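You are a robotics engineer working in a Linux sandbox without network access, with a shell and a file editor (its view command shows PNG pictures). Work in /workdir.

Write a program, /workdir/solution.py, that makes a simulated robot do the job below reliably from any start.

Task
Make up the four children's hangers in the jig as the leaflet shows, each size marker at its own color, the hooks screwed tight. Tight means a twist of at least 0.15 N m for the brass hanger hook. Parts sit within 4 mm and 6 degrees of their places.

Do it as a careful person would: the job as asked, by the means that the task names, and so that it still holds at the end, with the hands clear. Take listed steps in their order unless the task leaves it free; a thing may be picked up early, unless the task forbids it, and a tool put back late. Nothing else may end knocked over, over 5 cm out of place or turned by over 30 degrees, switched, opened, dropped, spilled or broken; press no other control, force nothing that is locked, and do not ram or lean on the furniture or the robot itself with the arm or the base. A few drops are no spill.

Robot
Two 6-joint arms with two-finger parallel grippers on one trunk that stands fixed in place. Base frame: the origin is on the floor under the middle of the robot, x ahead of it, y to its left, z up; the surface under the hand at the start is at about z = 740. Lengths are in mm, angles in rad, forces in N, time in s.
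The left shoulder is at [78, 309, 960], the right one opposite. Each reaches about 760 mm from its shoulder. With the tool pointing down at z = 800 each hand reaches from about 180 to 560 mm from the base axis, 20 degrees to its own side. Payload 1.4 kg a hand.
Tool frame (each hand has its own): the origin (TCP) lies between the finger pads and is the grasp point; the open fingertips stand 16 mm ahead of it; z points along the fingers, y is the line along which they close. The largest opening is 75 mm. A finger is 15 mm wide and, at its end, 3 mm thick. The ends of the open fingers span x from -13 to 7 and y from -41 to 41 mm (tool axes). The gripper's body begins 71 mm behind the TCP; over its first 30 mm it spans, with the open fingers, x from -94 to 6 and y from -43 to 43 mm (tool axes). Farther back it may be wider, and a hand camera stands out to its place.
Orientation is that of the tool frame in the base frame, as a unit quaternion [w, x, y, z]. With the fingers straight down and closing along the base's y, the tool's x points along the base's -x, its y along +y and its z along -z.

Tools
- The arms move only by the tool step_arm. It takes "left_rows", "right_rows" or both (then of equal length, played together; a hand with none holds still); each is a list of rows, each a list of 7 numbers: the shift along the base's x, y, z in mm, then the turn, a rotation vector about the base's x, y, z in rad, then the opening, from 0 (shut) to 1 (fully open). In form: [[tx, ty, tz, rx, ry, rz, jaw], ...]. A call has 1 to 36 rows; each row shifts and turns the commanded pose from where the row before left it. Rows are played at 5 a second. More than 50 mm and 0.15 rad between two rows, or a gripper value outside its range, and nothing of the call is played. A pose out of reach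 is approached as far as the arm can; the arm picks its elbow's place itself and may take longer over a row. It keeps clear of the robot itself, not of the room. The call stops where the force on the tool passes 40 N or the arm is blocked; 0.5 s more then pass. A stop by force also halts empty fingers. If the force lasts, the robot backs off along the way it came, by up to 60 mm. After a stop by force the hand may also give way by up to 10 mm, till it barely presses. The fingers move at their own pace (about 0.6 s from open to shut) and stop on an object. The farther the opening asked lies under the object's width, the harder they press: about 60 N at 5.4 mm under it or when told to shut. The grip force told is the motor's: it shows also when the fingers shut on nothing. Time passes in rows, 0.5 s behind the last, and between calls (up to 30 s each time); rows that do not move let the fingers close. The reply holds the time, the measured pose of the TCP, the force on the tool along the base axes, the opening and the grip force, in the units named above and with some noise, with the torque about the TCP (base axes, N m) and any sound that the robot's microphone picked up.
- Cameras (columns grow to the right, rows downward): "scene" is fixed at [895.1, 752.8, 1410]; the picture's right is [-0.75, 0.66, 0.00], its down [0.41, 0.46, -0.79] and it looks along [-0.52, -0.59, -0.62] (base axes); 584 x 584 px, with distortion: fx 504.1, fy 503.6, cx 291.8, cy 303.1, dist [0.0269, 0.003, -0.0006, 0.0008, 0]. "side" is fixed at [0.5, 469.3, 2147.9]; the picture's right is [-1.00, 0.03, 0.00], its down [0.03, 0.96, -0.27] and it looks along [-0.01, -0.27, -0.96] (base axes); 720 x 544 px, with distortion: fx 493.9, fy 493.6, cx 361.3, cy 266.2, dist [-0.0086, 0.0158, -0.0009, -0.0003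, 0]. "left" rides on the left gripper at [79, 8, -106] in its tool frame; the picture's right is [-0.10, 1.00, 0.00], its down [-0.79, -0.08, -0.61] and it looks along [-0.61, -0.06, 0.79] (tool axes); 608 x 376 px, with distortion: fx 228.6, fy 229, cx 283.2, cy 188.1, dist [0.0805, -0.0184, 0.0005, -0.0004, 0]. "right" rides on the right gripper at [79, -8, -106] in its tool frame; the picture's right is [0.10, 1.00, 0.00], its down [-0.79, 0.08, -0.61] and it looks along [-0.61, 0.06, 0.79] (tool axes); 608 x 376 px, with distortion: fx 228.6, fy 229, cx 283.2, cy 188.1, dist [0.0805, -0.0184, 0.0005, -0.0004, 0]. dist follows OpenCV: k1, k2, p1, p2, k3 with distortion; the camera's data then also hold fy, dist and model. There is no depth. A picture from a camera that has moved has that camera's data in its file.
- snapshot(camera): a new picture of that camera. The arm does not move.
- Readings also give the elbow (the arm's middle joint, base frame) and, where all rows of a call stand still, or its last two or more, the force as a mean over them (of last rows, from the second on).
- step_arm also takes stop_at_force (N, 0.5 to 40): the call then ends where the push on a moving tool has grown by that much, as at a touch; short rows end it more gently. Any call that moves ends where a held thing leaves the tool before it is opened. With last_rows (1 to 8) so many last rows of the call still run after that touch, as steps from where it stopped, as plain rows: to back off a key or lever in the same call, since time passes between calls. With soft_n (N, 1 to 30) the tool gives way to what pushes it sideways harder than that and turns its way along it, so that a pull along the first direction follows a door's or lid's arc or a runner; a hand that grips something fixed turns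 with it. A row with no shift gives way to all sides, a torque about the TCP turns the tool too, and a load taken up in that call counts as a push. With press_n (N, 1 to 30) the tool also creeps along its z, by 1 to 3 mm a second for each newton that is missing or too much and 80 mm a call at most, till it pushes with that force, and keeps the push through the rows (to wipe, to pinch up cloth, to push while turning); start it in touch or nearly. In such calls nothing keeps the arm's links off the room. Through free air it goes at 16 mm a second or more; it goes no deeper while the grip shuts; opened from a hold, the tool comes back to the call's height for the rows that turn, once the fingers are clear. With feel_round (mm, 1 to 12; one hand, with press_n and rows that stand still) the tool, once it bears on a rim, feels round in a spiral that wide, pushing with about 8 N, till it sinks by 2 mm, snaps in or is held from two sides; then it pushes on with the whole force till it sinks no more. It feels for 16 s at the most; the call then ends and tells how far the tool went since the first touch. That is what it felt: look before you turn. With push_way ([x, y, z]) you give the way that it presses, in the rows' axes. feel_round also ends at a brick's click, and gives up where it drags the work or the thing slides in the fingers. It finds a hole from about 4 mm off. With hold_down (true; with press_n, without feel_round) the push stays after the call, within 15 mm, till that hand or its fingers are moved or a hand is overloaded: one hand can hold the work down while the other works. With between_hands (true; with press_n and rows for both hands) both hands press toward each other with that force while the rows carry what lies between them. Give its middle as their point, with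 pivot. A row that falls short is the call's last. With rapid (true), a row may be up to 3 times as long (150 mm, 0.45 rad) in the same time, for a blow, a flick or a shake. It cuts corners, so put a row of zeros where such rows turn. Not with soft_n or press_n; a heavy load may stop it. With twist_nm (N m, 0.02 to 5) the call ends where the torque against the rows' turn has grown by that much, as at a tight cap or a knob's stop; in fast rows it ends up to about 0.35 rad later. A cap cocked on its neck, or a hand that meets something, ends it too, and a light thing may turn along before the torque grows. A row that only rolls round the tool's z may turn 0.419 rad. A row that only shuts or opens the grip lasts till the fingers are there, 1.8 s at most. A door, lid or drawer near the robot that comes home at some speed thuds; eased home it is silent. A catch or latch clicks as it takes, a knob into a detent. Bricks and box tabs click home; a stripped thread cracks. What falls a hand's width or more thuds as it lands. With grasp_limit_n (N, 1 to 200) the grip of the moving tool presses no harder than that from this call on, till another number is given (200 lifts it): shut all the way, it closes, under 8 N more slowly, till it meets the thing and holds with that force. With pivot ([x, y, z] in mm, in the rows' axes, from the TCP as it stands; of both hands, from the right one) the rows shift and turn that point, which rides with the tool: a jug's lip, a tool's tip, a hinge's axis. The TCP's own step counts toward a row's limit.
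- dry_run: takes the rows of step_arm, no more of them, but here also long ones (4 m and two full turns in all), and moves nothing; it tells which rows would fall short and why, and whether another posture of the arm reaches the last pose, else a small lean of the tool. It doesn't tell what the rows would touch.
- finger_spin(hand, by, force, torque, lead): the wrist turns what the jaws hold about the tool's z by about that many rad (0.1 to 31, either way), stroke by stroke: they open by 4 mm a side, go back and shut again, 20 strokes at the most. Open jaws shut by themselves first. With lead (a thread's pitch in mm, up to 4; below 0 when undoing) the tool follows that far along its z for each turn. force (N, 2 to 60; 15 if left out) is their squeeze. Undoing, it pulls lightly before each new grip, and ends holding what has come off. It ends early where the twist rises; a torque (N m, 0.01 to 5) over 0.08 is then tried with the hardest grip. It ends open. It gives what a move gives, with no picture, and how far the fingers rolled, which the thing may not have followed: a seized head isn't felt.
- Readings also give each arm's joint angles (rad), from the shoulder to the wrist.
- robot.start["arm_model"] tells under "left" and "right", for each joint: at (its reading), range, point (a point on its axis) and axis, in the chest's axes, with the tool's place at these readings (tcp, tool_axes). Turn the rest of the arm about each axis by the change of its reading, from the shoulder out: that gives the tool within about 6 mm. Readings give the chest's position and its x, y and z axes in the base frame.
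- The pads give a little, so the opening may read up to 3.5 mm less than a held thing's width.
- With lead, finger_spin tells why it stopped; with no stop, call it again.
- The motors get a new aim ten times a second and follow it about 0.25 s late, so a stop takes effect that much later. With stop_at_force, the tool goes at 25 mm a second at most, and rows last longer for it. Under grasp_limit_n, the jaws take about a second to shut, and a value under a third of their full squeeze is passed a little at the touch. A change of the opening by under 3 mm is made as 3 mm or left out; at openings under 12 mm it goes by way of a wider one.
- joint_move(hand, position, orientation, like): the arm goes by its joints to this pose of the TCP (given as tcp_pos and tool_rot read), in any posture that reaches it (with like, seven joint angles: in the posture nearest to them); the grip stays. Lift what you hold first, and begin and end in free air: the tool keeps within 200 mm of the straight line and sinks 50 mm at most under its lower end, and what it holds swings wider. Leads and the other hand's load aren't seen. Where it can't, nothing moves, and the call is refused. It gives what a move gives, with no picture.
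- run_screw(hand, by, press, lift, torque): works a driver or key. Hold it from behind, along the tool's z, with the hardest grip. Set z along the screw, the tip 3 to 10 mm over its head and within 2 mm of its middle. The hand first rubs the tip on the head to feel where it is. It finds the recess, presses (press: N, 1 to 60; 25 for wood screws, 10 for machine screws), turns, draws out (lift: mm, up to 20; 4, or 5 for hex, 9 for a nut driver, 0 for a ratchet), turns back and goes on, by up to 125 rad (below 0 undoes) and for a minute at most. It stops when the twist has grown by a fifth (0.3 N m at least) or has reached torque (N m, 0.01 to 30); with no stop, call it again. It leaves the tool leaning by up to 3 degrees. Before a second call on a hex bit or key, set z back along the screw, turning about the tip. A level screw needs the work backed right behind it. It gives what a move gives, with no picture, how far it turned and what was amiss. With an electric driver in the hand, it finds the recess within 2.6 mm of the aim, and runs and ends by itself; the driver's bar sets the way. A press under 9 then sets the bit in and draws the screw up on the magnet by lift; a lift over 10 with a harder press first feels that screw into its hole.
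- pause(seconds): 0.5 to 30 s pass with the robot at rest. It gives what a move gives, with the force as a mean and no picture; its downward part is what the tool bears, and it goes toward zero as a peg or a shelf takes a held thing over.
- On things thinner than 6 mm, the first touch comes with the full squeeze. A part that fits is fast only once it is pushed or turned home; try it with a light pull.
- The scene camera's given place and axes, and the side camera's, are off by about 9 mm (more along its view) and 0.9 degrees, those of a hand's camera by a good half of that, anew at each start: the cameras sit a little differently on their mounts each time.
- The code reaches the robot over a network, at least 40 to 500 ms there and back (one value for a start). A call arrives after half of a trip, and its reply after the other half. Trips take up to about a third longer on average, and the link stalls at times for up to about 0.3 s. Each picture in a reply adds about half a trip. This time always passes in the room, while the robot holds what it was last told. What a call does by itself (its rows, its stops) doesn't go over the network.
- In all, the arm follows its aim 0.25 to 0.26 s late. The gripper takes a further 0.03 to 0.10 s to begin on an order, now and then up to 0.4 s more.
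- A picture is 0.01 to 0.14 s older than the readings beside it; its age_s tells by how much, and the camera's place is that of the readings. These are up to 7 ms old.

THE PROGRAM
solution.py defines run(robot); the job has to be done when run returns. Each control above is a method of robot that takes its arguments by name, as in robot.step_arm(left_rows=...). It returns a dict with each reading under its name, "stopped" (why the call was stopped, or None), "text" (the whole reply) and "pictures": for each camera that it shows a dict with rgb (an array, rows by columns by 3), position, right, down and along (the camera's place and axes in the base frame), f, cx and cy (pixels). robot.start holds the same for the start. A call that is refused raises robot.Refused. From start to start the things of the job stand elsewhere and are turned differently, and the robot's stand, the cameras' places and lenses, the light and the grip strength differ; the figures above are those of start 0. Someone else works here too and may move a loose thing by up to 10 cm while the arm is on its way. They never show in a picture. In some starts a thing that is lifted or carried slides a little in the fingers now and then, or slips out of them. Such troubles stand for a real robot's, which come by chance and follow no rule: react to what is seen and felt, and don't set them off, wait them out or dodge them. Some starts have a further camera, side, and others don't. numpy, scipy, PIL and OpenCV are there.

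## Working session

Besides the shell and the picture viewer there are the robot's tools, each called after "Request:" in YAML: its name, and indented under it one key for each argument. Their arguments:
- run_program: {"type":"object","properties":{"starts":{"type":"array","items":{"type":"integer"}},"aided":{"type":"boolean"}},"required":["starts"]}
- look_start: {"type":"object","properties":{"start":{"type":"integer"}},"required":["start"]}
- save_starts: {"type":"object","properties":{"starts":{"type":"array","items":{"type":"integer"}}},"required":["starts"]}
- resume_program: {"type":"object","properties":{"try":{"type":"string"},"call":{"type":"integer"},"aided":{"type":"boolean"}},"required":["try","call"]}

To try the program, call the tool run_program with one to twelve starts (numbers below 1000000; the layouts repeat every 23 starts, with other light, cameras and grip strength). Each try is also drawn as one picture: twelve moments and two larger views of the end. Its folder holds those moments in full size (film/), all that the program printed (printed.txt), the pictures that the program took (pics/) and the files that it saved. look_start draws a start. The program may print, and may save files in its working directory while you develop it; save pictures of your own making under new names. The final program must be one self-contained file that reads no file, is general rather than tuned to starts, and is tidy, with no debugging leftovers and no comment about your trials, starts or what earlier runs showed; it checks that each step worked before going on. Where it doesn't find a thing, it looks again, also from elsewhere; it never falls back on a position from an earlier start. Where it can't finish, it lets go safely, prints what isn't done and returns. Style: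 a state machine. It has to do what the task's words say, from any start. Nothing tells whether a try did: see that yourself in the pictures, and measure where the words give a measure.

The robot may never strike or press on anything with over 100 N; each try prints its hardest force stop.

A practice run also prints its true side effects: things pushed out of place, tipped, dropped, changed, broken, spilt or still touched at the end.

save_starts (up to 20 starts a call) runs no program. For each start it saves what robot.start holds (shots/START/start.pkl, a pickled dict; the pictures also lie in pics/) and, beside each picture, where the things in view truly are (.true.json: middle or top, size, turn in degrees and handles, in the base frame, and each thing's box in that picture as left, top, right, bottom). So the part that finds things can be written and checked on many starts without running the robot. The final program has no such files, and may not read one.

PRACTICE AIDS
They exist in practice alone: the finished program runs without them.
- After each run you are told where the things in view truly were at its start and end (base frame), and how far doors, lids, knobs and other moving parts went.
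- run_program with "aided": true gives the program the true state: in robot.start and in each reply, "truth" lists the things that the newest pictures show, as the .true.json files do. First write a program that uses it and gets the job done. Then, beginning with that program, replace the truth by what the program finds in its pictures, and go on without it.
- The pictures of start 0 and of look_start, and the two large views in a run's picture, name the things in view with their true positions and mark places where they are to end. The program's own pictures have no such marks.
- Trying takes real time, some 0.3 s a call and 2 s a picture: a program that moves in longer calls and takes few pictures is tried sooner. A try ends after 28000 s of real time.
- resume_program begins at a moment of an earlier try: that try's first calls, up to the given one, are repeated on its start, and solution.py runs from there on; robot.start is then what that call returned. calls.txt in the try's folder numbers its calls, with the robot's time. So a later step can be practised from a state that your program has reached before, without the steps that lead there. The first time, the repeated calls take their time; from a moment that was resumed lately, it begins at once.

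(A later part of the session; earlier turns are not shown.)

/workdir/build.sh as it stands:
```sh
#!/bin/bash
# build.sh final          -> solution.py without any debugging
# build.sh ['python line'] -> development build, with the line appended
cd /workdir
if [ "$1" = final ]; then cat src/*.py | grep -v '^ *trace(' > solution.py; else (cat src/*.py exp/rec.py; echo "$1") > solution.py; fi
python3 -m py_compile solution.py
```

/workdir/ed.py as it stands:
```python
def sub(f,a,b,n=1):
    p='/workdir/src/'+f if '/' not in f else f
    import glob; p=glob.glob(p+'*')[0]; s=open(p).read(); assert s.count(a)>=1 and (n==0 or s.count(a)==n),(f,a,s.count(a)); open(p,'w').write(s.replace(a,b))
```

```bash
cd /workdir && PYTHONPATH=. python3 - <<'E'
from ed import sub
sub('m_','''        world, part, slot, left, right = self.world, self.part, self.slot, self.left, self.right
''','''        part, slot, left, right = self.part, self.slot, self.left, self.right
''')
E
./build.sh final && cp solution.py tmp/final_042.py && cp -r src tmp/src_042 && cat tmp/v3.py && cat tmp/v4.py
```

```text
import json,glob,os,numpy as np,cv2,sys
J=eval(sys.argv[2]); out=[]
for s,(x,y,a) in J.items():
    d='runs/%s_start%d/pics/'%(sys.argv[1],s)
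    fs=sorted(glob.glob(d+'*_left.png')+glob.glob(d+'*_right.png'),key=lambda f:int(os.path.basename(f).split('_')[0]))[-12:]
    u=np.array([np.cos(np.radians(a)),np.sin(np.radians(a)),0]); best=None
    pts=np.array([[x,y,z]+u*k for k in(-99,-33,33,99) for z in(800,915)])
    for f in fs:
        c=json.load(open(f[:-4]+'.json')); q=(pts-c['position'])@np.array([c['right'],c['down'],c['along']]).T
        p=q[:,:2]/q[:,2:]*c['f']+[c['cx'],c['cy']]
        ok=(p[:,0]>10)&(p[:,0]<598)&(p[:,1]>5)&(p[:,1]<370)&~((abs(p[:,0]-275)<25+(p[:,1]-160)*.9)&(p[:,1]>160))
        sc=ok.sum()+min(np.linalg.norm(p[1]-p[3]),np.linalg.norm(p[5]-p[7]))/200
        if best is None or sc>best[0]: best=sc,f
    im=cv2.imread(best[1])[::-1,::-1].copy(); cv2.putText(im,str(s),(5,25),0,.8,(0,255,255),2); out.append(im)
cv2.imwrite('tmp/v3.png',np.vstack([np.hstack(out[i:i+3]) for i in range(0,len(out),3)]))
import json,glob,os,numpy as np,cv2,sys
d='runs/038_start146/pics/'
fs=sorted(glob.glob(d+'*_left.png'),key=lambda f:int(os.path.basename(f).split('_')[0]))[-12:]
out=[]
for f in fs:
    c=json.load(open(f[:-4]+'.json')); q=(np.array([450,213,835])-c['position'])@np.array([c['right'],c['down'],c['along']]).T
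    p=q[:2]/q[2]*c['f']+[c['cx'],c['cy']]
    out.append(cv2.resize(cv2.getRectSubPix(cv2.imread(f),(110,110),tuple(map(float,p)))[::-1,::-1],None,fx=3,fy=3,interpolation=cv2.INTER_CUBIC))
cv2.imwrite('tmp/v4.png',np.vstack([np.hstack(out[i:i+4]) for i in range(0,12,4)]))
```

Request:
run_program:
  starts: [184,185,186,188,190,193,195,199,202,203,206,215]

```text
start 184: the program ran to its end; ended at 2968 s after 1505 calls; force stops 0; side effects: none; picture: runs/042_start184/film.png
truly, at the start (base frame, mm): hanger jig middle [508.0, 170.0, 771.0], turned -90.0 degrees; hanger body middle [519.0, 485.0, 795.0], turned 1.0 degrees; cedar ring middle [484.0, -132.0, 752.0], turned -72.0 degrees; pink size marker middle [499.0, -183.0, 756.0], turned -113.0 degrees; hanger body middle [520.0, 445.0, 795.0], turned 1.0 degrees; cedar ring middle [523.0, -62.0, 752.0], turned -166.0 degrees; yellow size marker middle [520.0, 7.0, 750.0], turned -175.0 degrees; hanger body middle [521.0, 405.0, 795.0], turned 1.0 degrees; cedar ring middle [442.0, -68.0, 752.0], turned 45.0 degrees; green size marker middle [548.0, -274.0, 756.0], turned 159.0 degrees; hanger body middle [521.0, 365.0, 795.0], turned 1.0 degrees; cedar ring middle [603.0, -285.0, 749.0], turned -7.0 degrees; blue size marker middle [380.0, -73.0, 748.0], turned 124.0 degrees; brass hanger hook middle [575.0, -41.0, 788.0], turned 7.0 degrees; brass hanger hook middle [583.0, -106.0, 788.0], turned 7.0 degrees; brass hanger hook middle [556.0, -176.0, 753.0], turned -174.0 degrees
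truly, at the end (base frame, mm): hanger jig middle [507.0, 170.0, 771.0], turned -90.0 degrees; hanger body middle [506.0, 269.0, 803.0], turned 0.0 degrees; cedar ring middle [506.0, 202.0, 822.0], turned -153.0 degrees; pink size marker middle [506.0, 269.0, 835.0], turned -84.0 degrees; hanger body middle [506.0, 203.0, 803.0], turned 0.0 degrees; cedar ring middle [507.0, 138.0, 822.0], turned 173.0 degrees; yellow size marker middle [506.0, 203.0, 835.0], turned 120.0 degrees; hanger body middle [507.0, 137.0, 803.0], turned 0.0 degrees; cedar ring middle [507.0, 70.0, 822.0], turned 54.0 degrees; green size marker middle [507.0, 136.0, 835.0], turned 169.0 degrees; hanger body middle [507.0, 71.0, 803.0], turned 0.0 degrees; cedar ring middle [506.0, 270.0, 822.0], turned 162.0 degrees; blue size marker middle [508.0, 71.0, 835.0], turned 76.0 degrees; brass hanger hook middle [508.0, 71.0, 883.0], turned -2.0 degrees; brass hanger hook middle [507.0, 137.0, 883.0], turned 3.0 degrees; brass hanger hook middle [505.0, 269.0, 883.0], turned 179.0 degrees
All four hangers are made up; their hooks are tight at 0.30, 0.29, 0.28, 0.31 N m.

start 185: the program ran to its end; ended at 3359 s after 1739 calls; force stops 0; side effects: none; picture: runs/042_start185/film.png
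truly, at the start (base frame, mm): hanger jig middle [485.0, 210.0, 771.0], turned -12.0 degrees; hanger body middle [470.0, 513.0, 795.0], turned 8.0 degrees; cedar ring middle [518.0, -59.0, 752.0], turned 42.0 degrees; pink size marker middle [491.0, -189.0, 756.0], turned -36.0 degrees; hanger body middle [476.0, 473.0, 795.0], turned 8.0 degrees; cedar ring middle [390.0, -18.0, 752.0], turned 176.0 degrees; yellow size marker middle [510.0, -1.0, 752.0], turned -166.0 degrees; hanger body middle [482.0, 434.0, 795.0], turned 8.0 degrees; cedar ring middle [547.0, -282.0, 752.0], turned -25.0 degrees; green size marker middle [505.0, -230.0, 756.0], turned 99.0 degrees; hanger body middle [488.0, 394.0, 795.0], turned 8.0 degrees; cedar ring middle [383.0, -185.0, 750.0], turned -158.0 degrees; blue size marker middle [506.0, -141.0, 756.0], turned 16.0 degrees; brass hanger hook middle [759.0, -62.0, 745.0], turned 70.0 degrees; brass hanger hook middle [630.0, -59.0, 749.0], turned -69.0 degrees; brass hanger hook middle [544.0, -205.0, 753.0], turned 91.0 degrees
truly, at the end (base frame, mm): hanger jig middle [484.0, 212.0, 771.0], turned -13.0 degrees; hanger body middle [387.0, 234.0, 803.0], turned 76.0 degrees; cedar ring middle [516.0, 205.0, 822.0], turned 106.0 degrees; pink size marker middle [387.0, 235.0, 835.0], turned -32.0 degrees; hanger body middle [452.0, 220.0, 803.0], turned 76.0 degrees; cedar ring middle [580.0, 190.0, 822.0], turned -113.0 degrees; yellow size marker middle [451.0, 220.0, 835.0], turned -95.0 degrees; hanger body middle [516.0, 205.0, 803.0], turned 77.0 degrees; cedar ring middle [387.0, 235.0, 822.0], turned 155.0 degrees; green size marker middle [515.0, 205.0, 835.0], turned 117.0 degrees; hanger body middle [580.0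, 190.0, 803.0], turned 77.0 degrees; cedar ring middle [452.0, 219.0, 822.0], turned -65.0 degrees; blue size marker middle [580.0, 190.0, 835.0], turned 93.0 degrees; brass hanger hook middle [516.0, 204.0, 883.0], turned -105.0 degrees; brass hanger hook middle [580.0, 190.0, 883.0], turned -106.0 degrees; brass hanger hook middle [452.0, 219.0, 883.0], turned -103.0 degrees
Setback: the ring is not where it was.
All four hangers are made up; their hooks are tight at 0.29, 0.30, 0.30, 0.30 N m.

start 186: the program ran to its end; ended at 2689 s after 1486 calls; force stops 0; side effects: none; picture: runs/042_start186/film.png
truly, at the start (base frame, mm): hanger jig middle [462.0, 193.0, 771.0], turned -9.0 degrees; hanger body middle [428.0, 462.0, 795.0], turned -3.0 degrees; cedar ring middle [344.0, -81.0, 752.0], turned 164.0 degrees; pink size marker middle [485.0, -191.0, 756.0], turned 101.0 degrees; hanger body middle [426.0, 422.0, 795.0], turned -3.0 degrees; cedar ring middle [499.0, -46.0, 749.0], turned 36.0 degrees; yellow size marker middle [475.0, -114.0, 756.0], turned 124.0 degrees; hanger body middle [423.0, 382.0, 795.0], turned -3.0 degrees; cedar ring middle [485.0, -270.0, 752.0], turned -78.0 degrees; green size marker middle [423.0, -267.0, 756.0], turned 64.0 degrees; hanger body middle [421.0, 342.0, 795.0], turned -3.0 degrees; cedar ring middle [329.0, -194.0, 749.0], turned -99.0 degrees; blue size marker middle [395.0, -160.0, 756.0], turned 44.0 degrees; brass hanger hook middle [557.0, -55.0, 750.0], turned 152.0 degrees; brass hanger hook middle [572.0, -140.0, 745.0], turned 168.0 degrees; brass hanger hook middle [518.0, -228.0, 788.0], turned 0.0 degrees
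truly, at the end (base frame, mm): hanger jig middle [449.0, 185.0, 771.0], turned 5.0 degrees; hanger body middle [547.0, 193.0, 803.0], turned -85.0 degrees; cedar ring middle [547.0, 193.0, 823.0], turned 168.0 degrees; pink size marker middle [350.0, 176.0, 835.0], turned -24.0 degrees; hanger body middle [481.0, 188.0, 803.0], turned -85.0 degrees; cedar ring middle [481.0, 187.0, 822.0], turned -17.0 degrees; yellow size marker middle [416.0, 183.0, 835.0], turned 47.0 degrees; hanger body middle [416.0, 182.0, 803.0], turned -85.0 degrees; cedar ring middle [349.0, 177.0, 822.0], turned -99.0 degrees; green size marker middle [482.0, 188.0, 835.0], turned 39.0 degrees; hanger body middle [350.0, 177.0, 803.0], turned -85.0 degrees; cedar ring middle [415.0, 183.0, 822.0], turned -180.0 degrees; blue size marker middle [547.0, 192.0, 835.0], turned -23.0 degrees; brass hanger hook middle [547.0, 192.0, 883.0], turned 95.0 degrees; brass hanger hook middle [350.0, 177.0, 883.0], turned 94.0 degrees; brass hanger hook middle [481.0, 188.0, 883.0], turned 95.0 degrees
All four hangers are made up; their hooks are tight at 0.30, 0.29, 0.28, 0.31 N m.

start 188: the program ran to its end; ended at 3104 s after 1786 calls; force stops 0; side effects: none; picture: runs/042_start188/film.png
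truly, at the start (base frame, mm): hanger jig middle [549.0, 104.0, 771.0], turned 4.0 degrees; hanger body middle [520.0, 523.0, 795.0], turned -1.0 degrees; cedar ring middle [468.0, -24.0, 752.0], turned 57.0 degrees; pink size marker middle [423.0, -179.0, 756.0], turned 23.0 degrees; hanger body middle [520.0, 483.0, 795.0], turned -1.0 degrees; cedar ring middle [559.0, -166.0, 752.0], turned 13.0 degrees; yellow size marker middle [517.0, -53.0, 756.0], turned -92.0 degrees; hanger body middle [519.0, 443.0, 795.0], turned -1.0 degrees; cedar ring middle [401.0, -127.0, 750.0], turned -59.0 degrees; green size marker middle [499.0, -280.0, 756.0], turned 150.0 degrees; hanger body middle [518.0, 403.0, 795.0], turned -1.0 degrees; cedar ring middle [442.0, -249.0, 752.0], turned 88.0 degrees; blue size marker middle [457.0, -131.0, 756.0], turned -44.0 degrees; brass hanger hook middle [638.0, -46.0, 748.0], turned -139.0 degrees; brass hanger hook middle [617.0, -155.0, 751.0], turned 38.0 degrees; brass hanger hook middle [588.0, -220.0, 753.0], turned -99.0 degrees
truly, at the end (base frame, mm): hanger jig middle [550.0, 108.0, 771.0], turned 5.0 degrees; hanger body middle [649.0, 117.0, 803.0], turned -84.0 degrees; cedar ring middle [453.0, 99.0, 822.0], turned 93.0 degrees; pink size marker middle [452.0, 100.0, 835.0], turned -63.0 degrees; hanger body middle [583.0, 111.0, 803.0], turned -84.0 degrees; cedar ring middle [583.0, 111.0, 822.0], turned -153.0 degrees; yellow size marker middle [517.0, 105.0, 835.0], turned 91.0 degrees; hanger body middle [517.0, 105.0, 803.0], turned -85.0 degrees; cedar ring middle [648.0, 118.0, 822.0], turned -117.0 degrees; green size marker middle [583.0, 111.0, 835.0], turned 101.0 degrees; hanger body middle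 [452.0, 99.0, 803.0], turned -84.0 degrees; cedar ring middle [517.0, 104.0, 822.0], turned 28.0 degrees; blue size marker middle [648.0, 118.0, 835.0], turned -119.0 degrees; brass hanger hook middle [452.0, 99.0, 883.0], turned 95.0 degrees; brass hanger hook middle [649.0, 117.0, 883.0], turned 97.0 degrees; brass hanger hook middle [583.0, 111.0, 883.0], turned 98.0 degrees
Setback: the ring is not where it was.
Setback: the hook slipped out of the fingers.
All four hangers are made up; their hooks are tight at 0.29, 0.30, 0.29, 0.29 N m.

start 190: the program ran to its end; ended at 2802 s after 1632 calls; force stops 0; side effects: none; picture: runs/042_start190/film.png
truly, at the start (base frame, mm): hanger jig middle [508.0, 220.0, 771.0], turned -90.0 degrees; hanger body middle [529.0, 552.0, 795.0], turned 10.0 degrees; cedar ring middle [428.0, 44.0, 751.0], turned 30.0 degrees; pink size marker middle [498.0, -128.0, 756.0], turned -90.0 degrees; hanger body middle [537.0, 513.0, 795.0], turned 10.0 degrees; cedar ring middle [450.0, -117.0, 752.0], turned 57.0 degrees; yellow size marker middle [524.0, 39.0, 756.0], turned 35.0 degrees; hanger body middle [544.0, 474.0, 795.0], turned 10.0 degrees; cedar ring middle [379.0, -145.0, 749.0], turned 100.0 degrees; green size marker middle [496.0, -174.0, 756.0], turned 32.0 degrees; hanger body middle [551.0, 434.0, 795.0], turned 10.0 degrees; cedar ring middle [387.0, -33.0, 751.0], turned -155.0 degrees; blue size marker middle [505.0, -31.0, 756.0], turned 137.0 degrees; brass hanger hook middle [617.0, 56.0, 745.0], turned -150.0 degrees; brass hanger hook middle [677.0, -36.0, 745.0], turned 176.0 degrees; brass hanger hook middle [547.0, -128.0, 753.0], turned -58.0 degrees
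truly, at the end (base frame, mm): hanger jig middle [506.0, 219.0, 771.0], turned -90.0 degrees; hanger body middle [505.0, 319.0, 803.0], turned 0.0 degrees; cedar ring middle [506.0, 120.0, 822.0], turned 94.0 degrees; pink size marker middle [506.0, 318.0, 835.0], turned -28.0 degrees; hanger body middle [506.0, 252.0, 803.0], turned 0.0 degrees; cedar ring middle [506.0, 252.0, 822.0], turned 40.0 degrees; yellow size marker middle [507.0, 252.0, 835.0], turned 11.0 degrees; hanger body middle [506.0, 186.0, 803.0], turned 0.0 degrees; cedar ring middle [506.0, 186.0, 822.0], turned 119.0 degrees; green size marker middle [506.0, 186.0, 835.0], turned 42.0 degrees; hanger body middle [506.0, 120.0, 803.0], turned 0.0 degrees; cedar ring middle [505.0, 319.0, 822.0], turned -61.0 degrees; blue size marker middle [507.0, 119.0, 835.0], turned 106.0 degrees; brass hanger hook middle [506.0, 120.0, 883.0], turned 180.0 degrees; brass hanger hook middle [506.0, 186.0, 883.0], turned -2.0 degrees; brass hanger hook middle [506.0, 318.0, 883.0], turned -32.0 degrees
All four hangers are made up; their hooks are tight at 0.30, 0.29, 0.30, 0.29 N m.

start 193: the program ran to its end; ended at 3543 s after 1712 calls; force stops 0; side effects: none; picture: runs/042_start193/film.png
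truly, at the start (base frame, mm): hanger jig middle [437.0, 138.0, 771.0], turned 13.0 degrees; hanger body middle [417.0, 503.0, 795.0], turned 24.0 degrees; cedar ring middle [390.0, -11.0, 752.0], turned 98.0 degrees; pink size marker middle [448.0, -178.0, 756.0], turned -90.0 degrees; hanger body middle [433.0, 467.0, 795.0], turned 24.0 degrees; cedar ring middle [380.0, -112.0, 752.0], turned 90.0 degrees; yellow size marker middle [448.0, -46.0, 756.0], turned -90.0 degrees; hanger body middle [449.0, 431.0, 795.0], turned 24.0 degrees; cedar ring middle [377.0, -216.0, 752.0], turned -156.0 degrees; green size marker middle [472.0, -249.0, 756.0], turned 163.0 degrees; hanger body middle [466.0, 394.0, 795.0], turned 24.0 degrees; cedar ring middle [402.0, -279.0, 752.0], turned -65.0 degrees; blue size marker middle [450.0, -129.0, 756.0], turned -28.0 degrees; brass hanger hook middle [680.0, -114.0, 745.0], turned -117.0 degrees; brass hanger hook middle [579.0, -158.0, 748.0], turned 138.0 degrees; brass hanger hook middle [518.0, -178.0, 788.0], turned 0.0 degrees
truly, at the end (base frame, mm): hanger jig middle [438.0, 137.0, 771.0], turned 15.0 degrees; hanger body middle [533.0, 164.0, 803.0], turned -74.0 degrees; cedar ring middle [534.0, 163.0, 822.0], turned 85.0 degrees; pink size marker middle [342.0, 111.0, 835.0], turned 149.0 degrees; hanger body middle [469.0, 146.0, 803.0], turned -74.0 degrees; cedar ring middle [469.0, 147.0, 822.0], turned -174.0 degrees; yellow size marker middle [406.0, 129.0, 835.0], turned 136.0 degrees; hanger body middle [406.0, 128.0, 803.0], turned -74.0 degrees; cedar ring middle [342.0, 111.0, 822.0], turned 160.0 degrees; green size marker middle [469.0, 146.0, 835.0], turned -87.0 degrees; hanger body middle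 [342.0, 111.0, 803.0], turned -74.0 degrees; cedar ring middle [406.0, 129.0, 822.0], turned -114.0 degrees; blue size marker middle [533.0, 164.0, 835.0], turned -97.0 degrees; brass hanger hook middle [342.0, 111.0, 883.0], turned 109.0 degrees; brass hanger hook middle [469.0, 146.0, 883.0], turned 105.0 degrees; brass hanger hook middle [533.0, 164.0, 883.0], turned 109.0 degrees
All four hangers are made up; their hooks are tight at 0.29, 0.31, 0.29, 0.28 N m.

start 195: the program ran to its end; ended at 3115 s after 1644 calls; force stops 0; side effects: none; picture: runs/042_start195/film.png
truly, at the start (base frame, mm): hanger jig middle [505.0, 204.0, 771.0], turned 180.0 degrees; hanger body middle [466.0, 444.0, 795.0], turned 3.0 degrees; cedar ring middle [412.0, -85.0, 752.0], turned -49.0 degrees; pink size marker middle [498.0, -228.0, 756.0], turned -90.0 degrees; hanger body middle [468.0, 404.0, 795.0], turned 3.0 degrees; cedar ring middle [471.0, -151.0, 752.0], turned 4.0 degrees; yellow size marker middle [524.0, -63.0, 756.0], turned -116.0 degrees; hanger body middle [470.0, 364.0, 795.0], turned 3.0 degrees; cedar ring middle [430.0, -228.0, 752.0], turned 90.0 degrees; green size marker middle [498.0, -294.0, 756.0], turned -90.0 degrees; hanger body middle [473.0, 324.0, 795.0], turned 3.0 degrees; cedar ring middle [419.0, -288.0, 752.0], turned 23.0 degrees; blue size marker middle [383.0, -143.0, 752.0], turned 29.0 degrees; brass hanger hook middle [595.0, -119.0, 752.0], turned 150.0 degrees; brass hanger hook middle [568.0, -162.0, 788.0], turned 0.0 degrees; brass hanger hook middle [556.0, -246.0, 753.0], turned -14.0 degrees
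truly, at the end (base frame, mm): hanger jig middle [499.0, 183.0, 771.0], turned -178.0 degrees; hanger body middle [597.0, 189.0, 803.0], turned -88.0 degrees; cedar ring middle [400.0, 181.0, 822.0], turned 10.0 degrees; pink size marker middle [596.0, 190.0, 835.0], turned -164.0 degrees; hanger body middle [531.0, 185.0, 803.0], turned -88.0 degrees; cedar ring middle [596.0, 189.0, 823.0], turned -20.0 degrees; yellow size marker middle [530.0, 185.0, 835.0], turned -116.0 degrees; hanger body middle [466.0, 181.0, 803.0], turned -87.0 degrees; cedar ring middle [466.0, 181.0, 823.0], turned -13.0 degrees; green size marker middle [466.0, 181.0, 835.0], turned 164.0 degrees; hanger body middle [399.0, 180.0, 803.0], turned -88.0 degrees; cedar ring middle [531.0, 185.0, 822.0], turned -51.0 degrees; blue size marker middle [400.0, 180.0, 835.0], turned -70.0 degrees; brass hanger hook middle [597.0, 191.0, 883.0], turned 93.0 degrees; brass hanger hook middle [399.0, 180.0, 883.0], turned -84.0 degrees; brass hanger hook middle [531.0, 184.0, 883.0], turned -85.0 degrees
Setback: the hanger cannot be reached.
Setback: the hanger cannot be reached.
Setback: the hanger cannot be reached.
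All four hangers are made up; their hooks are tight at 0.31, 0.30, 0.29, 0.29 N m.

start 199: the program ran to its end; ended at 3139 s after 1611 calls; force stops 0; side effects: none; picture: runs/042_start199/film.png
truly, at the start (base frame, mm): hanger jig middle [502.0, 230.0, 771.0], turned -31.0 degrees; hanger body middle [428.0, 544.0, 795.0], turned -1.0 degrees; cedar ring middle [346.0, 28.0, 752.0], turned -179.0 degrees; pink size marker middle [413.0, -107.0, 756.0], turned -7.0 degrees; hanger body middle [427.0, 504.0, 795.0], turned -1.0 degrees; cedar ring middle [390.0, -185.0, 752.0], turned 153.0 degrees; yellow size marker middle [428.0, -8.0, 756.0], turned -102.0 degrees; hanger body middle [427.0, 464.0, 795.0], turned -1.0 degrees; cedar ring middle [499.0, -142.0, 752.0], turned 9.0 degrees; green size marker middle [496.0, -226.0, 756.0], turned 174.0 degrees; hanger body middle [426.0, 424.0, 795.0], turned -1.0 degrees; cedar ring middle [330.0, -131.0, 749.0], turned -5.0 degrees; blue size marker middle [448.0, -62.0, 756.0], turned -90.0 degrees; brass hanger hook middle [633.0, -10.0, 745.0], turned 177.0 degrees; brass hanger hook middle [572.0, -63.0, 749.0], turned -141.0 degrees; brass hanger hook middle [561.0, -127.0, 749.0], turned -157.0 degrees
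truly, at the end (base frame, mm): hanger jig middle [412.0, 221.0, 771.0], turned -43.0 degrees; hanger body middle [340.0, 289.0, 803.0], turned 46.0 degrees; cedar ring middle [484.0, 153.0, 822.0], turned -133.0 degrees; pink size marker middle [340.0, 288.0, 835.0], turned -45.0 degrees; hanger body middle [388.0, 244.0, 803.0], turned 46.0 degrees; cedar ring middle [389.0, 243.0, 822.0], turned 175.0 degrees; yellow size marker middle [389.0, 243.0, 835.0], turned -93.0 degrees; hanger body middle [436.0, 199.0, 803.0], turned 46.0 degrees; cedar ring middle [339.0, 289.0, 822.0], turned 21.0 degrees; green size marker middle [436.0, 199.0, 835.0], turned -39.0 degrees; hanger body middle [484.0, 153.0, 803.0], turned 46.0 degrees; cedar ring middle [436.0, 199.0, 822.0], turned 34.0 degrees; blue size marker middle [485.0, 154.0, 835.0], turned -154.0 degrees; brass hanger hook middle [436.0, 198.0, 883.0], turned -134.0 degrees; brass hanger hook middle [484.0, 153.0, 883.0], turned -132.0 degrees; brass hanger hook middle [388.0, 243.0, 883.0], turned -136.0 degrees
Setback: the jig is not where it was.
All four hangers are made up; their hooks are tight at 0.28, 0.28, 0.28, 0.30 N m.

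start 202: the program ran to its end; ended at 2436 s after 1285 calls; force stops 0; side effects: none; picture: runs/042_start202/film.png
truly, at the start (base frame, mm): hanger jig middle [453.0, 272.0, 771.0], turned 95.0 degrees; hanger body middle [447.0, 604.0, 795.0], turned -9.0 degrees; cedar ring middle [400.0, -159.0, 752.0], turned -177.0 degrees; pink size marker middle [410.0, -59.0, 756.0], turned 74.0 degrees; hanger body middle [441.0, 565.0, 795.0], turned -9.0 degrees; cedar ring middle [339.0, -20.0, 752.0], turned 94.0 degrees; yellow size marker middle [285.0, 68.0, 752.0], turned 11.0 degrees; hanger body middle [434.0, 525.0, 795.0], turned -9.0 degrees; cedar ring middle [344.0, -86.0, 752.0], turned 94.0 degrees; green size marker middle [469.0, -197.0, 750.0], turned -175.0 degrees; hanger body middle [428.0, 486.0, 795.0], turned -9.0 degrees; cedar ring middle [337.0, -149.0, 752.0], turned 161.0 degrees; blue size marker middle [407.0, -15.0, 756.0], turned -86.0 degrees; brass hanger hook middle [472.0, 56.0, 788.0], turned 4.0 degrees; brass hanger hook middle [477.0, -9.0, 788.0], turned 4.0 degrees; brass hanger hook middle [482.0, -75.0, 788.0], turned 4.0 degrees
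truly, at the end (base frame, mm): hanger jig middle [453.0, 272.0, 771.0], turned 95.0 degrees; hanger body middle [444.0, 371.0, 803.0], turned 5.0 degrees; cedar ring middle [448.0, 306.0, 823.0], turned -178.0 degrees; pink size marker middle [462.0, 174.0, 835.0], turned 170.0 degrees; hanger body middle [449.0, 305.0, 803.0], turned 5.0 degrees; cedar ring middle [462.0, 174.0, 822.0], turned 119.0 degrees; yellow size marker middle [456.0, 240.0, 835.0], turned -83.0 degrees; hanger body middle [456.0, 239.0, 803.0], turned 5.0 degrees; cedar ring middle [456.0, 240.0, 822.0], turned 143.0 degrees; green size marker middle [448.0, 305.0, 835.0], turned -27.0 degrees; hanger body middle [462.0, 174.0, 803.0], turned 5.0 degrees; cedar ring middle [444.0, 371.0, 822.0], turned 123.0 degrees; blue size marker middle [443.0, 371.0, 835.0], turned 9.0 degrees; brass hanger hook middle [463.0, 174.0, 883.0], turned 4.0 degrees; brass hanger hook middle [456.0, 239.0, 883.0], turned 6.0 degrees; brass hanger hook middle [444.0, 371.0, 883.0], turned 4.0 degrees
Setback: the green is not where it was.
All four hangers are made up; their hooks are tight at 0.30, 0.29, 0.28, 0.29 N m.

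start 203: the program ran to its end; ended at 2771 s after 1381 calls; force stops 0; side effects: none; picture: runs/042_start203/film.png
truly, at the start (base frame, mm): hanger jig middle [449.0, 236.0, 771.0], turned 139.0 degrees; hanger body middle [464.0, 575.0, 795.0], turned -13.0 degrees; cedar ring middle [398.0, 45.0, 751.0], turned 81.0 degrees; pink size marker middle [461.0, -97.0, 756.0], turned 169.0 degrees; hanger body middle [455.0, 536.0, 795.0], turned -13.0 degrees; cedar ring middle [338.0, -85.0, 751.0], turned -122.0 degrees; yellow size marker middle [448.0, 4.0, 756.0], turned -90.0 degrees; hanger body middle [446.0, 497.0, 795.0], turned -13.0 degrees; cedar ring middle [383.0, -154.0, 752.0], turned 160.0 degrees; green size marker middle [472.0, -239.0, 752.0], turned 34.0 degrees; hanger body middle [437.0, 458.0, 795.0], turned -13.0 degrees; cedar ring middle [365.0, -229.0, 752.0], turned 156.0 degrees; blue size marker middle [455.0, -48.0, 756.0], turned 155.0 degrees; brass hanger hook middle [592.0, -9.0, 745.0], turned -153.0 degrees; brass hanger hook middle [556.0, -63.0, 749.0], turned -56.0 degrees; brass hanger hook middle [518.0, -128.0, 788.0], turned 0.0 degrees
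truly, at the end (base frame, mm): hanger jig middle [445.0, 234.0, 771.0], turned 138.0 degrees; hanger body middle [372.0, 300.0, 803.0], turned 48.0 degrees; cedar ring middle [519.0, 168.0, 822.0], turned 123.0 degrees; pink size marker middle [518.0, 167.0, 835.0], turned 179.0 degrees; hanger body middle [421.0, 256.0, 803.0], turned 48.0 degrees; cedar ring middle [470.0, 212.0, 822.0], turned -61.0 degrees; yellow size marker middle [469.0, 212.0, 835.0], turned -109.0 degrees; hanger body middle [470.0, 212.0, 803.0], turned 48.0 degrees; cedar ring middle [420.0, 256.0, 822.0], turned -142.0 degrees; green size marker middle [421.0, 257.0, 835.0], turned 55.0 degrees; hanger body middle [519.0, 168.0, 803.0], turned 48.0 degrees; cedar ring middle [372.0, 299.0, 822.0], turned -165.0 degrees; blue size marker middle [372.0, 300.0, 835.0], turned 111.0 degrees; brass hanger hook middle [420.0, 256.0, 883.0], turned -131.0 degrees; brass hanger hook middle [469.0, 212.0, 883.0], turned -132.0 degrees; brass hanger hook middle [518.0, 168.0, 883.0], turned -132.0 degrees
All four hangers are made up; their hooks are tight at 0.29, 0.30, 0.28, 0.28 N m.

start 206: the program ran to its end; ended at 2722 s after 1533 calls; force stops 0; side effects: none; picture: runs/042_start206/film.png
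truly, at the start (base frame, mm): hanger jig middle [426.0, 206.0, 771.0], turned -177.0 degrees; hanger body middle [479.0, 616.0, 795.0], turned -16.0 degrees; cedar ring middle [333.0, 84.0, 750.0], turned -126.0 degrees; pink size marker middle [448.0, -78.0, 756.0], turned -90.0 degrees; hanger body middle [468.0, 578.0, 795.0], turned -16.0 degrees; cedar ring middle [397.0, -2.0, 752.0], turned 48.0 degrees; yellow size marker middle [445.0, 101.0, 752.0], turned -55.0 degrees; hanger body middle [457.0, 540.0, 795.0], turned -16.0 degrees; cedar ring middle [391.0, -74.0, 752.0], turned 172.0 degrees; green size marker middle [476.0, -129.0, 756.0], turned 38.0 degrees; hanger body middle [446.0, 501.0, 795.0], turned -16.0 degrees; cedar ring middle [371.0, -190.0, 750.0], turned 60.0 degrees; blue size marker middle [478.0, 34.0, 756.0], turned -55.0 degrees; brass hanger hook middle [521.0, 80.0, 753.0], turned -114.0 degrees; brass hanger hook middle [572.0, 66.0, 749.0], turned 135.0 degrees; brass hanger hook middle [499.0, -43.0, 753.0], turned -9.0 degrees
truly, at the end (base frame, mm): hanger jig middle [427.0, 213.0, 771.0], turned -174.0 degrees; hanger body middle [525.0, 224.0, 803.0], turned -83.0 degrees; cedar ring middle [526.0, 225.0, 822.0], turned -158.0 degrees; pink size marker middle [525.0, 223.0, 835.0], turned -92.0 degrees; hanger body middle [460.0, 216.0, 803.0], turned -83.0 degrees; cedar ring middle [459.0, 217.0, 822.0], turned 40.0 degrees; yellow size marker middle [459.0, 217.0, 835.0], turned 15.0 degrees; hanger body middle [394.0, 209.0, 803.0], turned -83.0 degrees; cedar ring middle [394.0, 209.0, 822.0], turned 75.0 degrees; green size marker middle [393.0, 208.0, 835.0], turned 48.0 degrees; hanger body middle [329.0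, 201.0, 803.0], turned -83.0 degrees; cedar ring middle [329.0, 201.0, 822.0], turned -23.0 degrees; blue size marker middle [329.0, 201.0, 835.0], turned -167.0 degrees; brass hanger hook middle [394.0, 209.0, 883.0], turned 100.0 degrees; brass hanger hook middle [525.0, 224.0, 883.0], turned 100.0 degrees; brass hanger hook middle [329.0, 202.0, 883.0], turned 100.0 degrees
All four hangers are made up; their hooks are tight at 0.30, 0.32, 0.28, 0.28 N m.

start 215: the program ran to its end; ended at 3495 s after 1666 calls; force stops 6, the hardest at 48 N; side effects: hanger body0 on the floor; picture: runs/042_start215/film.png
truly, at the start (base frame, mm): hanger jig middle [419.0, 209.0, 771.0], turned 10.0 degrees; hanger body middle [503.0, 523.0, 795.0], turned 5.0 degrees; cedar ring middle [336.0, -27.0, 752.0], turned 25.0 degrees; pink size marker middle [430.0, -106.0, 756.0], turned 64.0 degrees; hanger body middle [506.0, 484.0, 795.0], turned 5.0 degrees; cedar ring middle [366.0, -75.0, 752.0], turned 99.0 degrees; yellow size marker middle [415.0, 55.0, 750.0], turned -176.0 degrees; hanger body middle [510.0, 444.0, 795.0], turned 5.0 degrees; cedar ring middle [358.0, -129.0, 752.0], turned -177.0 degrees; green size marker middle [479.0, -248.0, 750.0], turned 16.0 degrees; hanger body middle [513.0, 404.0, 795.0], turned 5.0 degrees; cedar ring middle [395.0, -234.0, 752.0], turned 40.0 degrees; blue size marker middle [434.0, -64.0, 756.0], turned -81.0 degrees; brass hanger hook middle [627.0, 19.0, 745.0], turned 172.0 degrees; brass hanger hook middle [520.0, -33.0, 750.0], turned -63.0 degrees; brass hanger hook middle [480.0, -101.0, 753.0], turned 98.0 degrees
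truly, at the end (base frame, mm): hanger jig middle [385.0, 217.0, 771.0], turned 2.0 degrees; hanger body middle [252.0, 344.0, 5.0], turned -128.0 degrees; cedar ring middle [417.0, 218.0, 822.0], turned 60.0 degrees; pink size marker middle [430.0, -106.0, 756.0], turned 64.0 degrees; hanger body middle [418.0, 218.0, 803.0], turned -88.0 degrees; cedar ring middle [353.0, 216.0, 823.0], turned 141.0 degrees; yellow size marker middle [353.0, 217.0, 835.0], turned 118.0 degrees; hanger body middle [352.0, 216.0, 803.0], turned 92.0 degrees; cedar ring middle [358.0, -129.0, 752.0], turned -177.0 degrees; green size marker middle [418.0, 218.0, 835.0], turned 95.0 degrees; hanger body middle [330.0, 213.0, 789.0], turned -84.0 degrees; cedar ring middle [395.0, -234.0, 752.0], turned 40.0 degrees; blue size marker middle [434.0, -64.0, 756.0], turned -81.0 degrees; brass hanger hook middle [352.0, 217.0, 883.0], turned 89.0 degrees; brass hanger hook middle [520.0, -33.0, 750.0], turned -63.0 degrees; brass hanger hook middle [481.0, -101.0, 753.0], turned 98.0 degrees
Setback: something is in the way of the fingers.
Setback: something is in the way of the fingers.
Setback: the jig is not where it was.
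Setback: the jig is not where it was.
Setback: the left arm has run into something.
Setback: the left arm has run into something.
Setback: the body does not go into its slot.
Setback: the left arm has run into something.
Setback: the left arm has run into something.
Setback: the left arm has run into something.
Setback: the left arm has run into something.
Setback: there is no way to take the body.
Setback: there is no way to take the body.
Setback: there is no way to take the body.
Setback: there is no way to take the body.
Setback: the body is not where it was.
Setback: the body is not where it was.
Setback: there is no way to take the body.
Setback: there is no way to take the body.
Setback: there is no way to take the body.
Setback: there is no way to take the body.
Setback: there is no way to take the body.
Setback: there is no way to take the body.
Setback: there is no way to take the body.
Setback: there is no way to take the body.
Setback: there is no way to take the body.
Setback: there is no way to take the body.
Setback: there is no way to take the body.
Not done: the body at the pink patch.
Not done: the body at the blue patch.
Not done: the ring at the blue patch.
Not done: the ring at the pink patch.
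Not done: the size marker at the blue patch.
Not done: the size marker at the pink patch.
Not done: the hook at the blue patch.
Not done: the hook at the pink patch.
Not done: the jig is not back where it stood.
```

```bash
cd /workdir && cmp solution.py tmp/final_042.py && wc solution.py && ls runs | tail -20 && cat tmp/v3.py
```

```text
  3045  19365 153527 solution.py
040_start165
040_start166
040_start170
040_start175
041_start165
041_start166
041_start170
041_start175
042_start184
042_start185
042_start186
042_start188
042_start190
042_start193
042_start195
042_start199
042_start202
042_start203
042_start206
042_start215
import json,glob,os,numpy as np,cv2,sys
J=eval(sys.argv[2]); out=[]
for s,(x,y,a) in J.items():
    d='runs/%s_start%d/pics/'%(sys.argv[1],s)
    fs=sorted(glob.glob(d+'*_left.png')+glob.glob(d+'*_right.png'),key=lambda f:int(os.path.basename(f).split('_')[0]))[-12:]
    u=np.array([np.cos(np.radians(a)),np.sin(np.radians(a)),0]); best=None
    pts=np.array([[x,y,z]+u*k for k in(-99,-33,33,99) for z in(800,915)])
    for f in fs:
        c=json.load(open(f[:-4]+'.json')); q=(pts-c['position'])@np.array([c['right'],c['down'],c['along']]).T
        p=q[:,:2]/q[:,2:]*c['f']+[c['cx'],c['cy']]
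        ok=(p[:,0]>10)&(p[:,0]<598)&(p[:,1]>5)&(p[:,1]<370)&~((abs(p[:,0]-275)<25+(p[:,1]-160)*.9)&(p[:,1]>160))
        sc=ok.sum()+min(np.linalg.norm(p[1]-p[3]),np.linalg.norm(p[5]-p[7]))/200
        if best is None or sc>best[0]: best=sc,f
    im=cv2.imread(best[1])[::-1,::-1].copy(); cv2.putText(im,str(s),(5,25),0,.8,(0,255,255),2); out.append(im)
cv2.imwrite('tmp/v3.png',np.vstack([np.hstack(out[i:i+3]) for i in range(0,len(out),3)]))
```

```bash
cd /workdir && ls runs/042_start215 && cat runs/042_start215/printed.txt && wc -l runs/042_start215/calls.txt && ls runs/042_start215/pics | wc -l
```

```text
calls.txt
film
film.png
pics
printed.txt
solution.py
Setback: something is in the way of the fingers.
Setback: something is in the way of the fingers.
Setback: the jig is not where it was.
Setback: the jig is not where it was.
Setback: the left arm has run into something.
Setback: the left arm has run into something.
Setback: the body does not go into its slot.
Setback: the left arm has run into something.
Setback: the left arm has run into something.
Setback: the left arm has run into something.
Setback: the left arm has run into something.
Setback: there is no way to take the body.
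Setback: there is no way to take the body.
Setback: there is no way to take the body.
Setback: there is no way to take the body.
Setback: the body is not where it was.
Setback: the body is not where it was.
Setback: there is no way to take the body.
Setback: there is no way to take the body.
Setback: there is no way to take the body.
Setback: there is no way to take the body.
Setback: there is no way to take the body.
Setback: there is no way to take the body.
Setback: there is no way to take the body.
Setback: there is no way to take the body.
Setback: there is no way to take the body.
Setback: there is no way to take the body.
Setback: there is no way to take the body.
Not done: the body at the pink patch.
Not done: the body at the blue patch.
Not done: the ring at the blue patch.
Not done: the ring at the pink patch.
Not done: the size marker at the blue patch.
Not done: the size marker at the pink patch.
Not done: the hook at the blue patch.
Not done: the hook at the pink patch.
Not done: the jig is not back where it stood.
1666 runs/042_start215/calls.txt
906
```

```bash
cd /workdir && python3 tmp/v3.py 042 "{184:(507,170,-90),185:(484,212,-13),186:(449,185,5),188:(550,108,5),190:(506,219,-90),193:(438,137,15),195:(499,183,-178),199:(412,221,-43),202:(453,272,95),203:(445,234,138),206:(427,213,-174),215:(385,217,2)}"
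```

```text
(no output)
```

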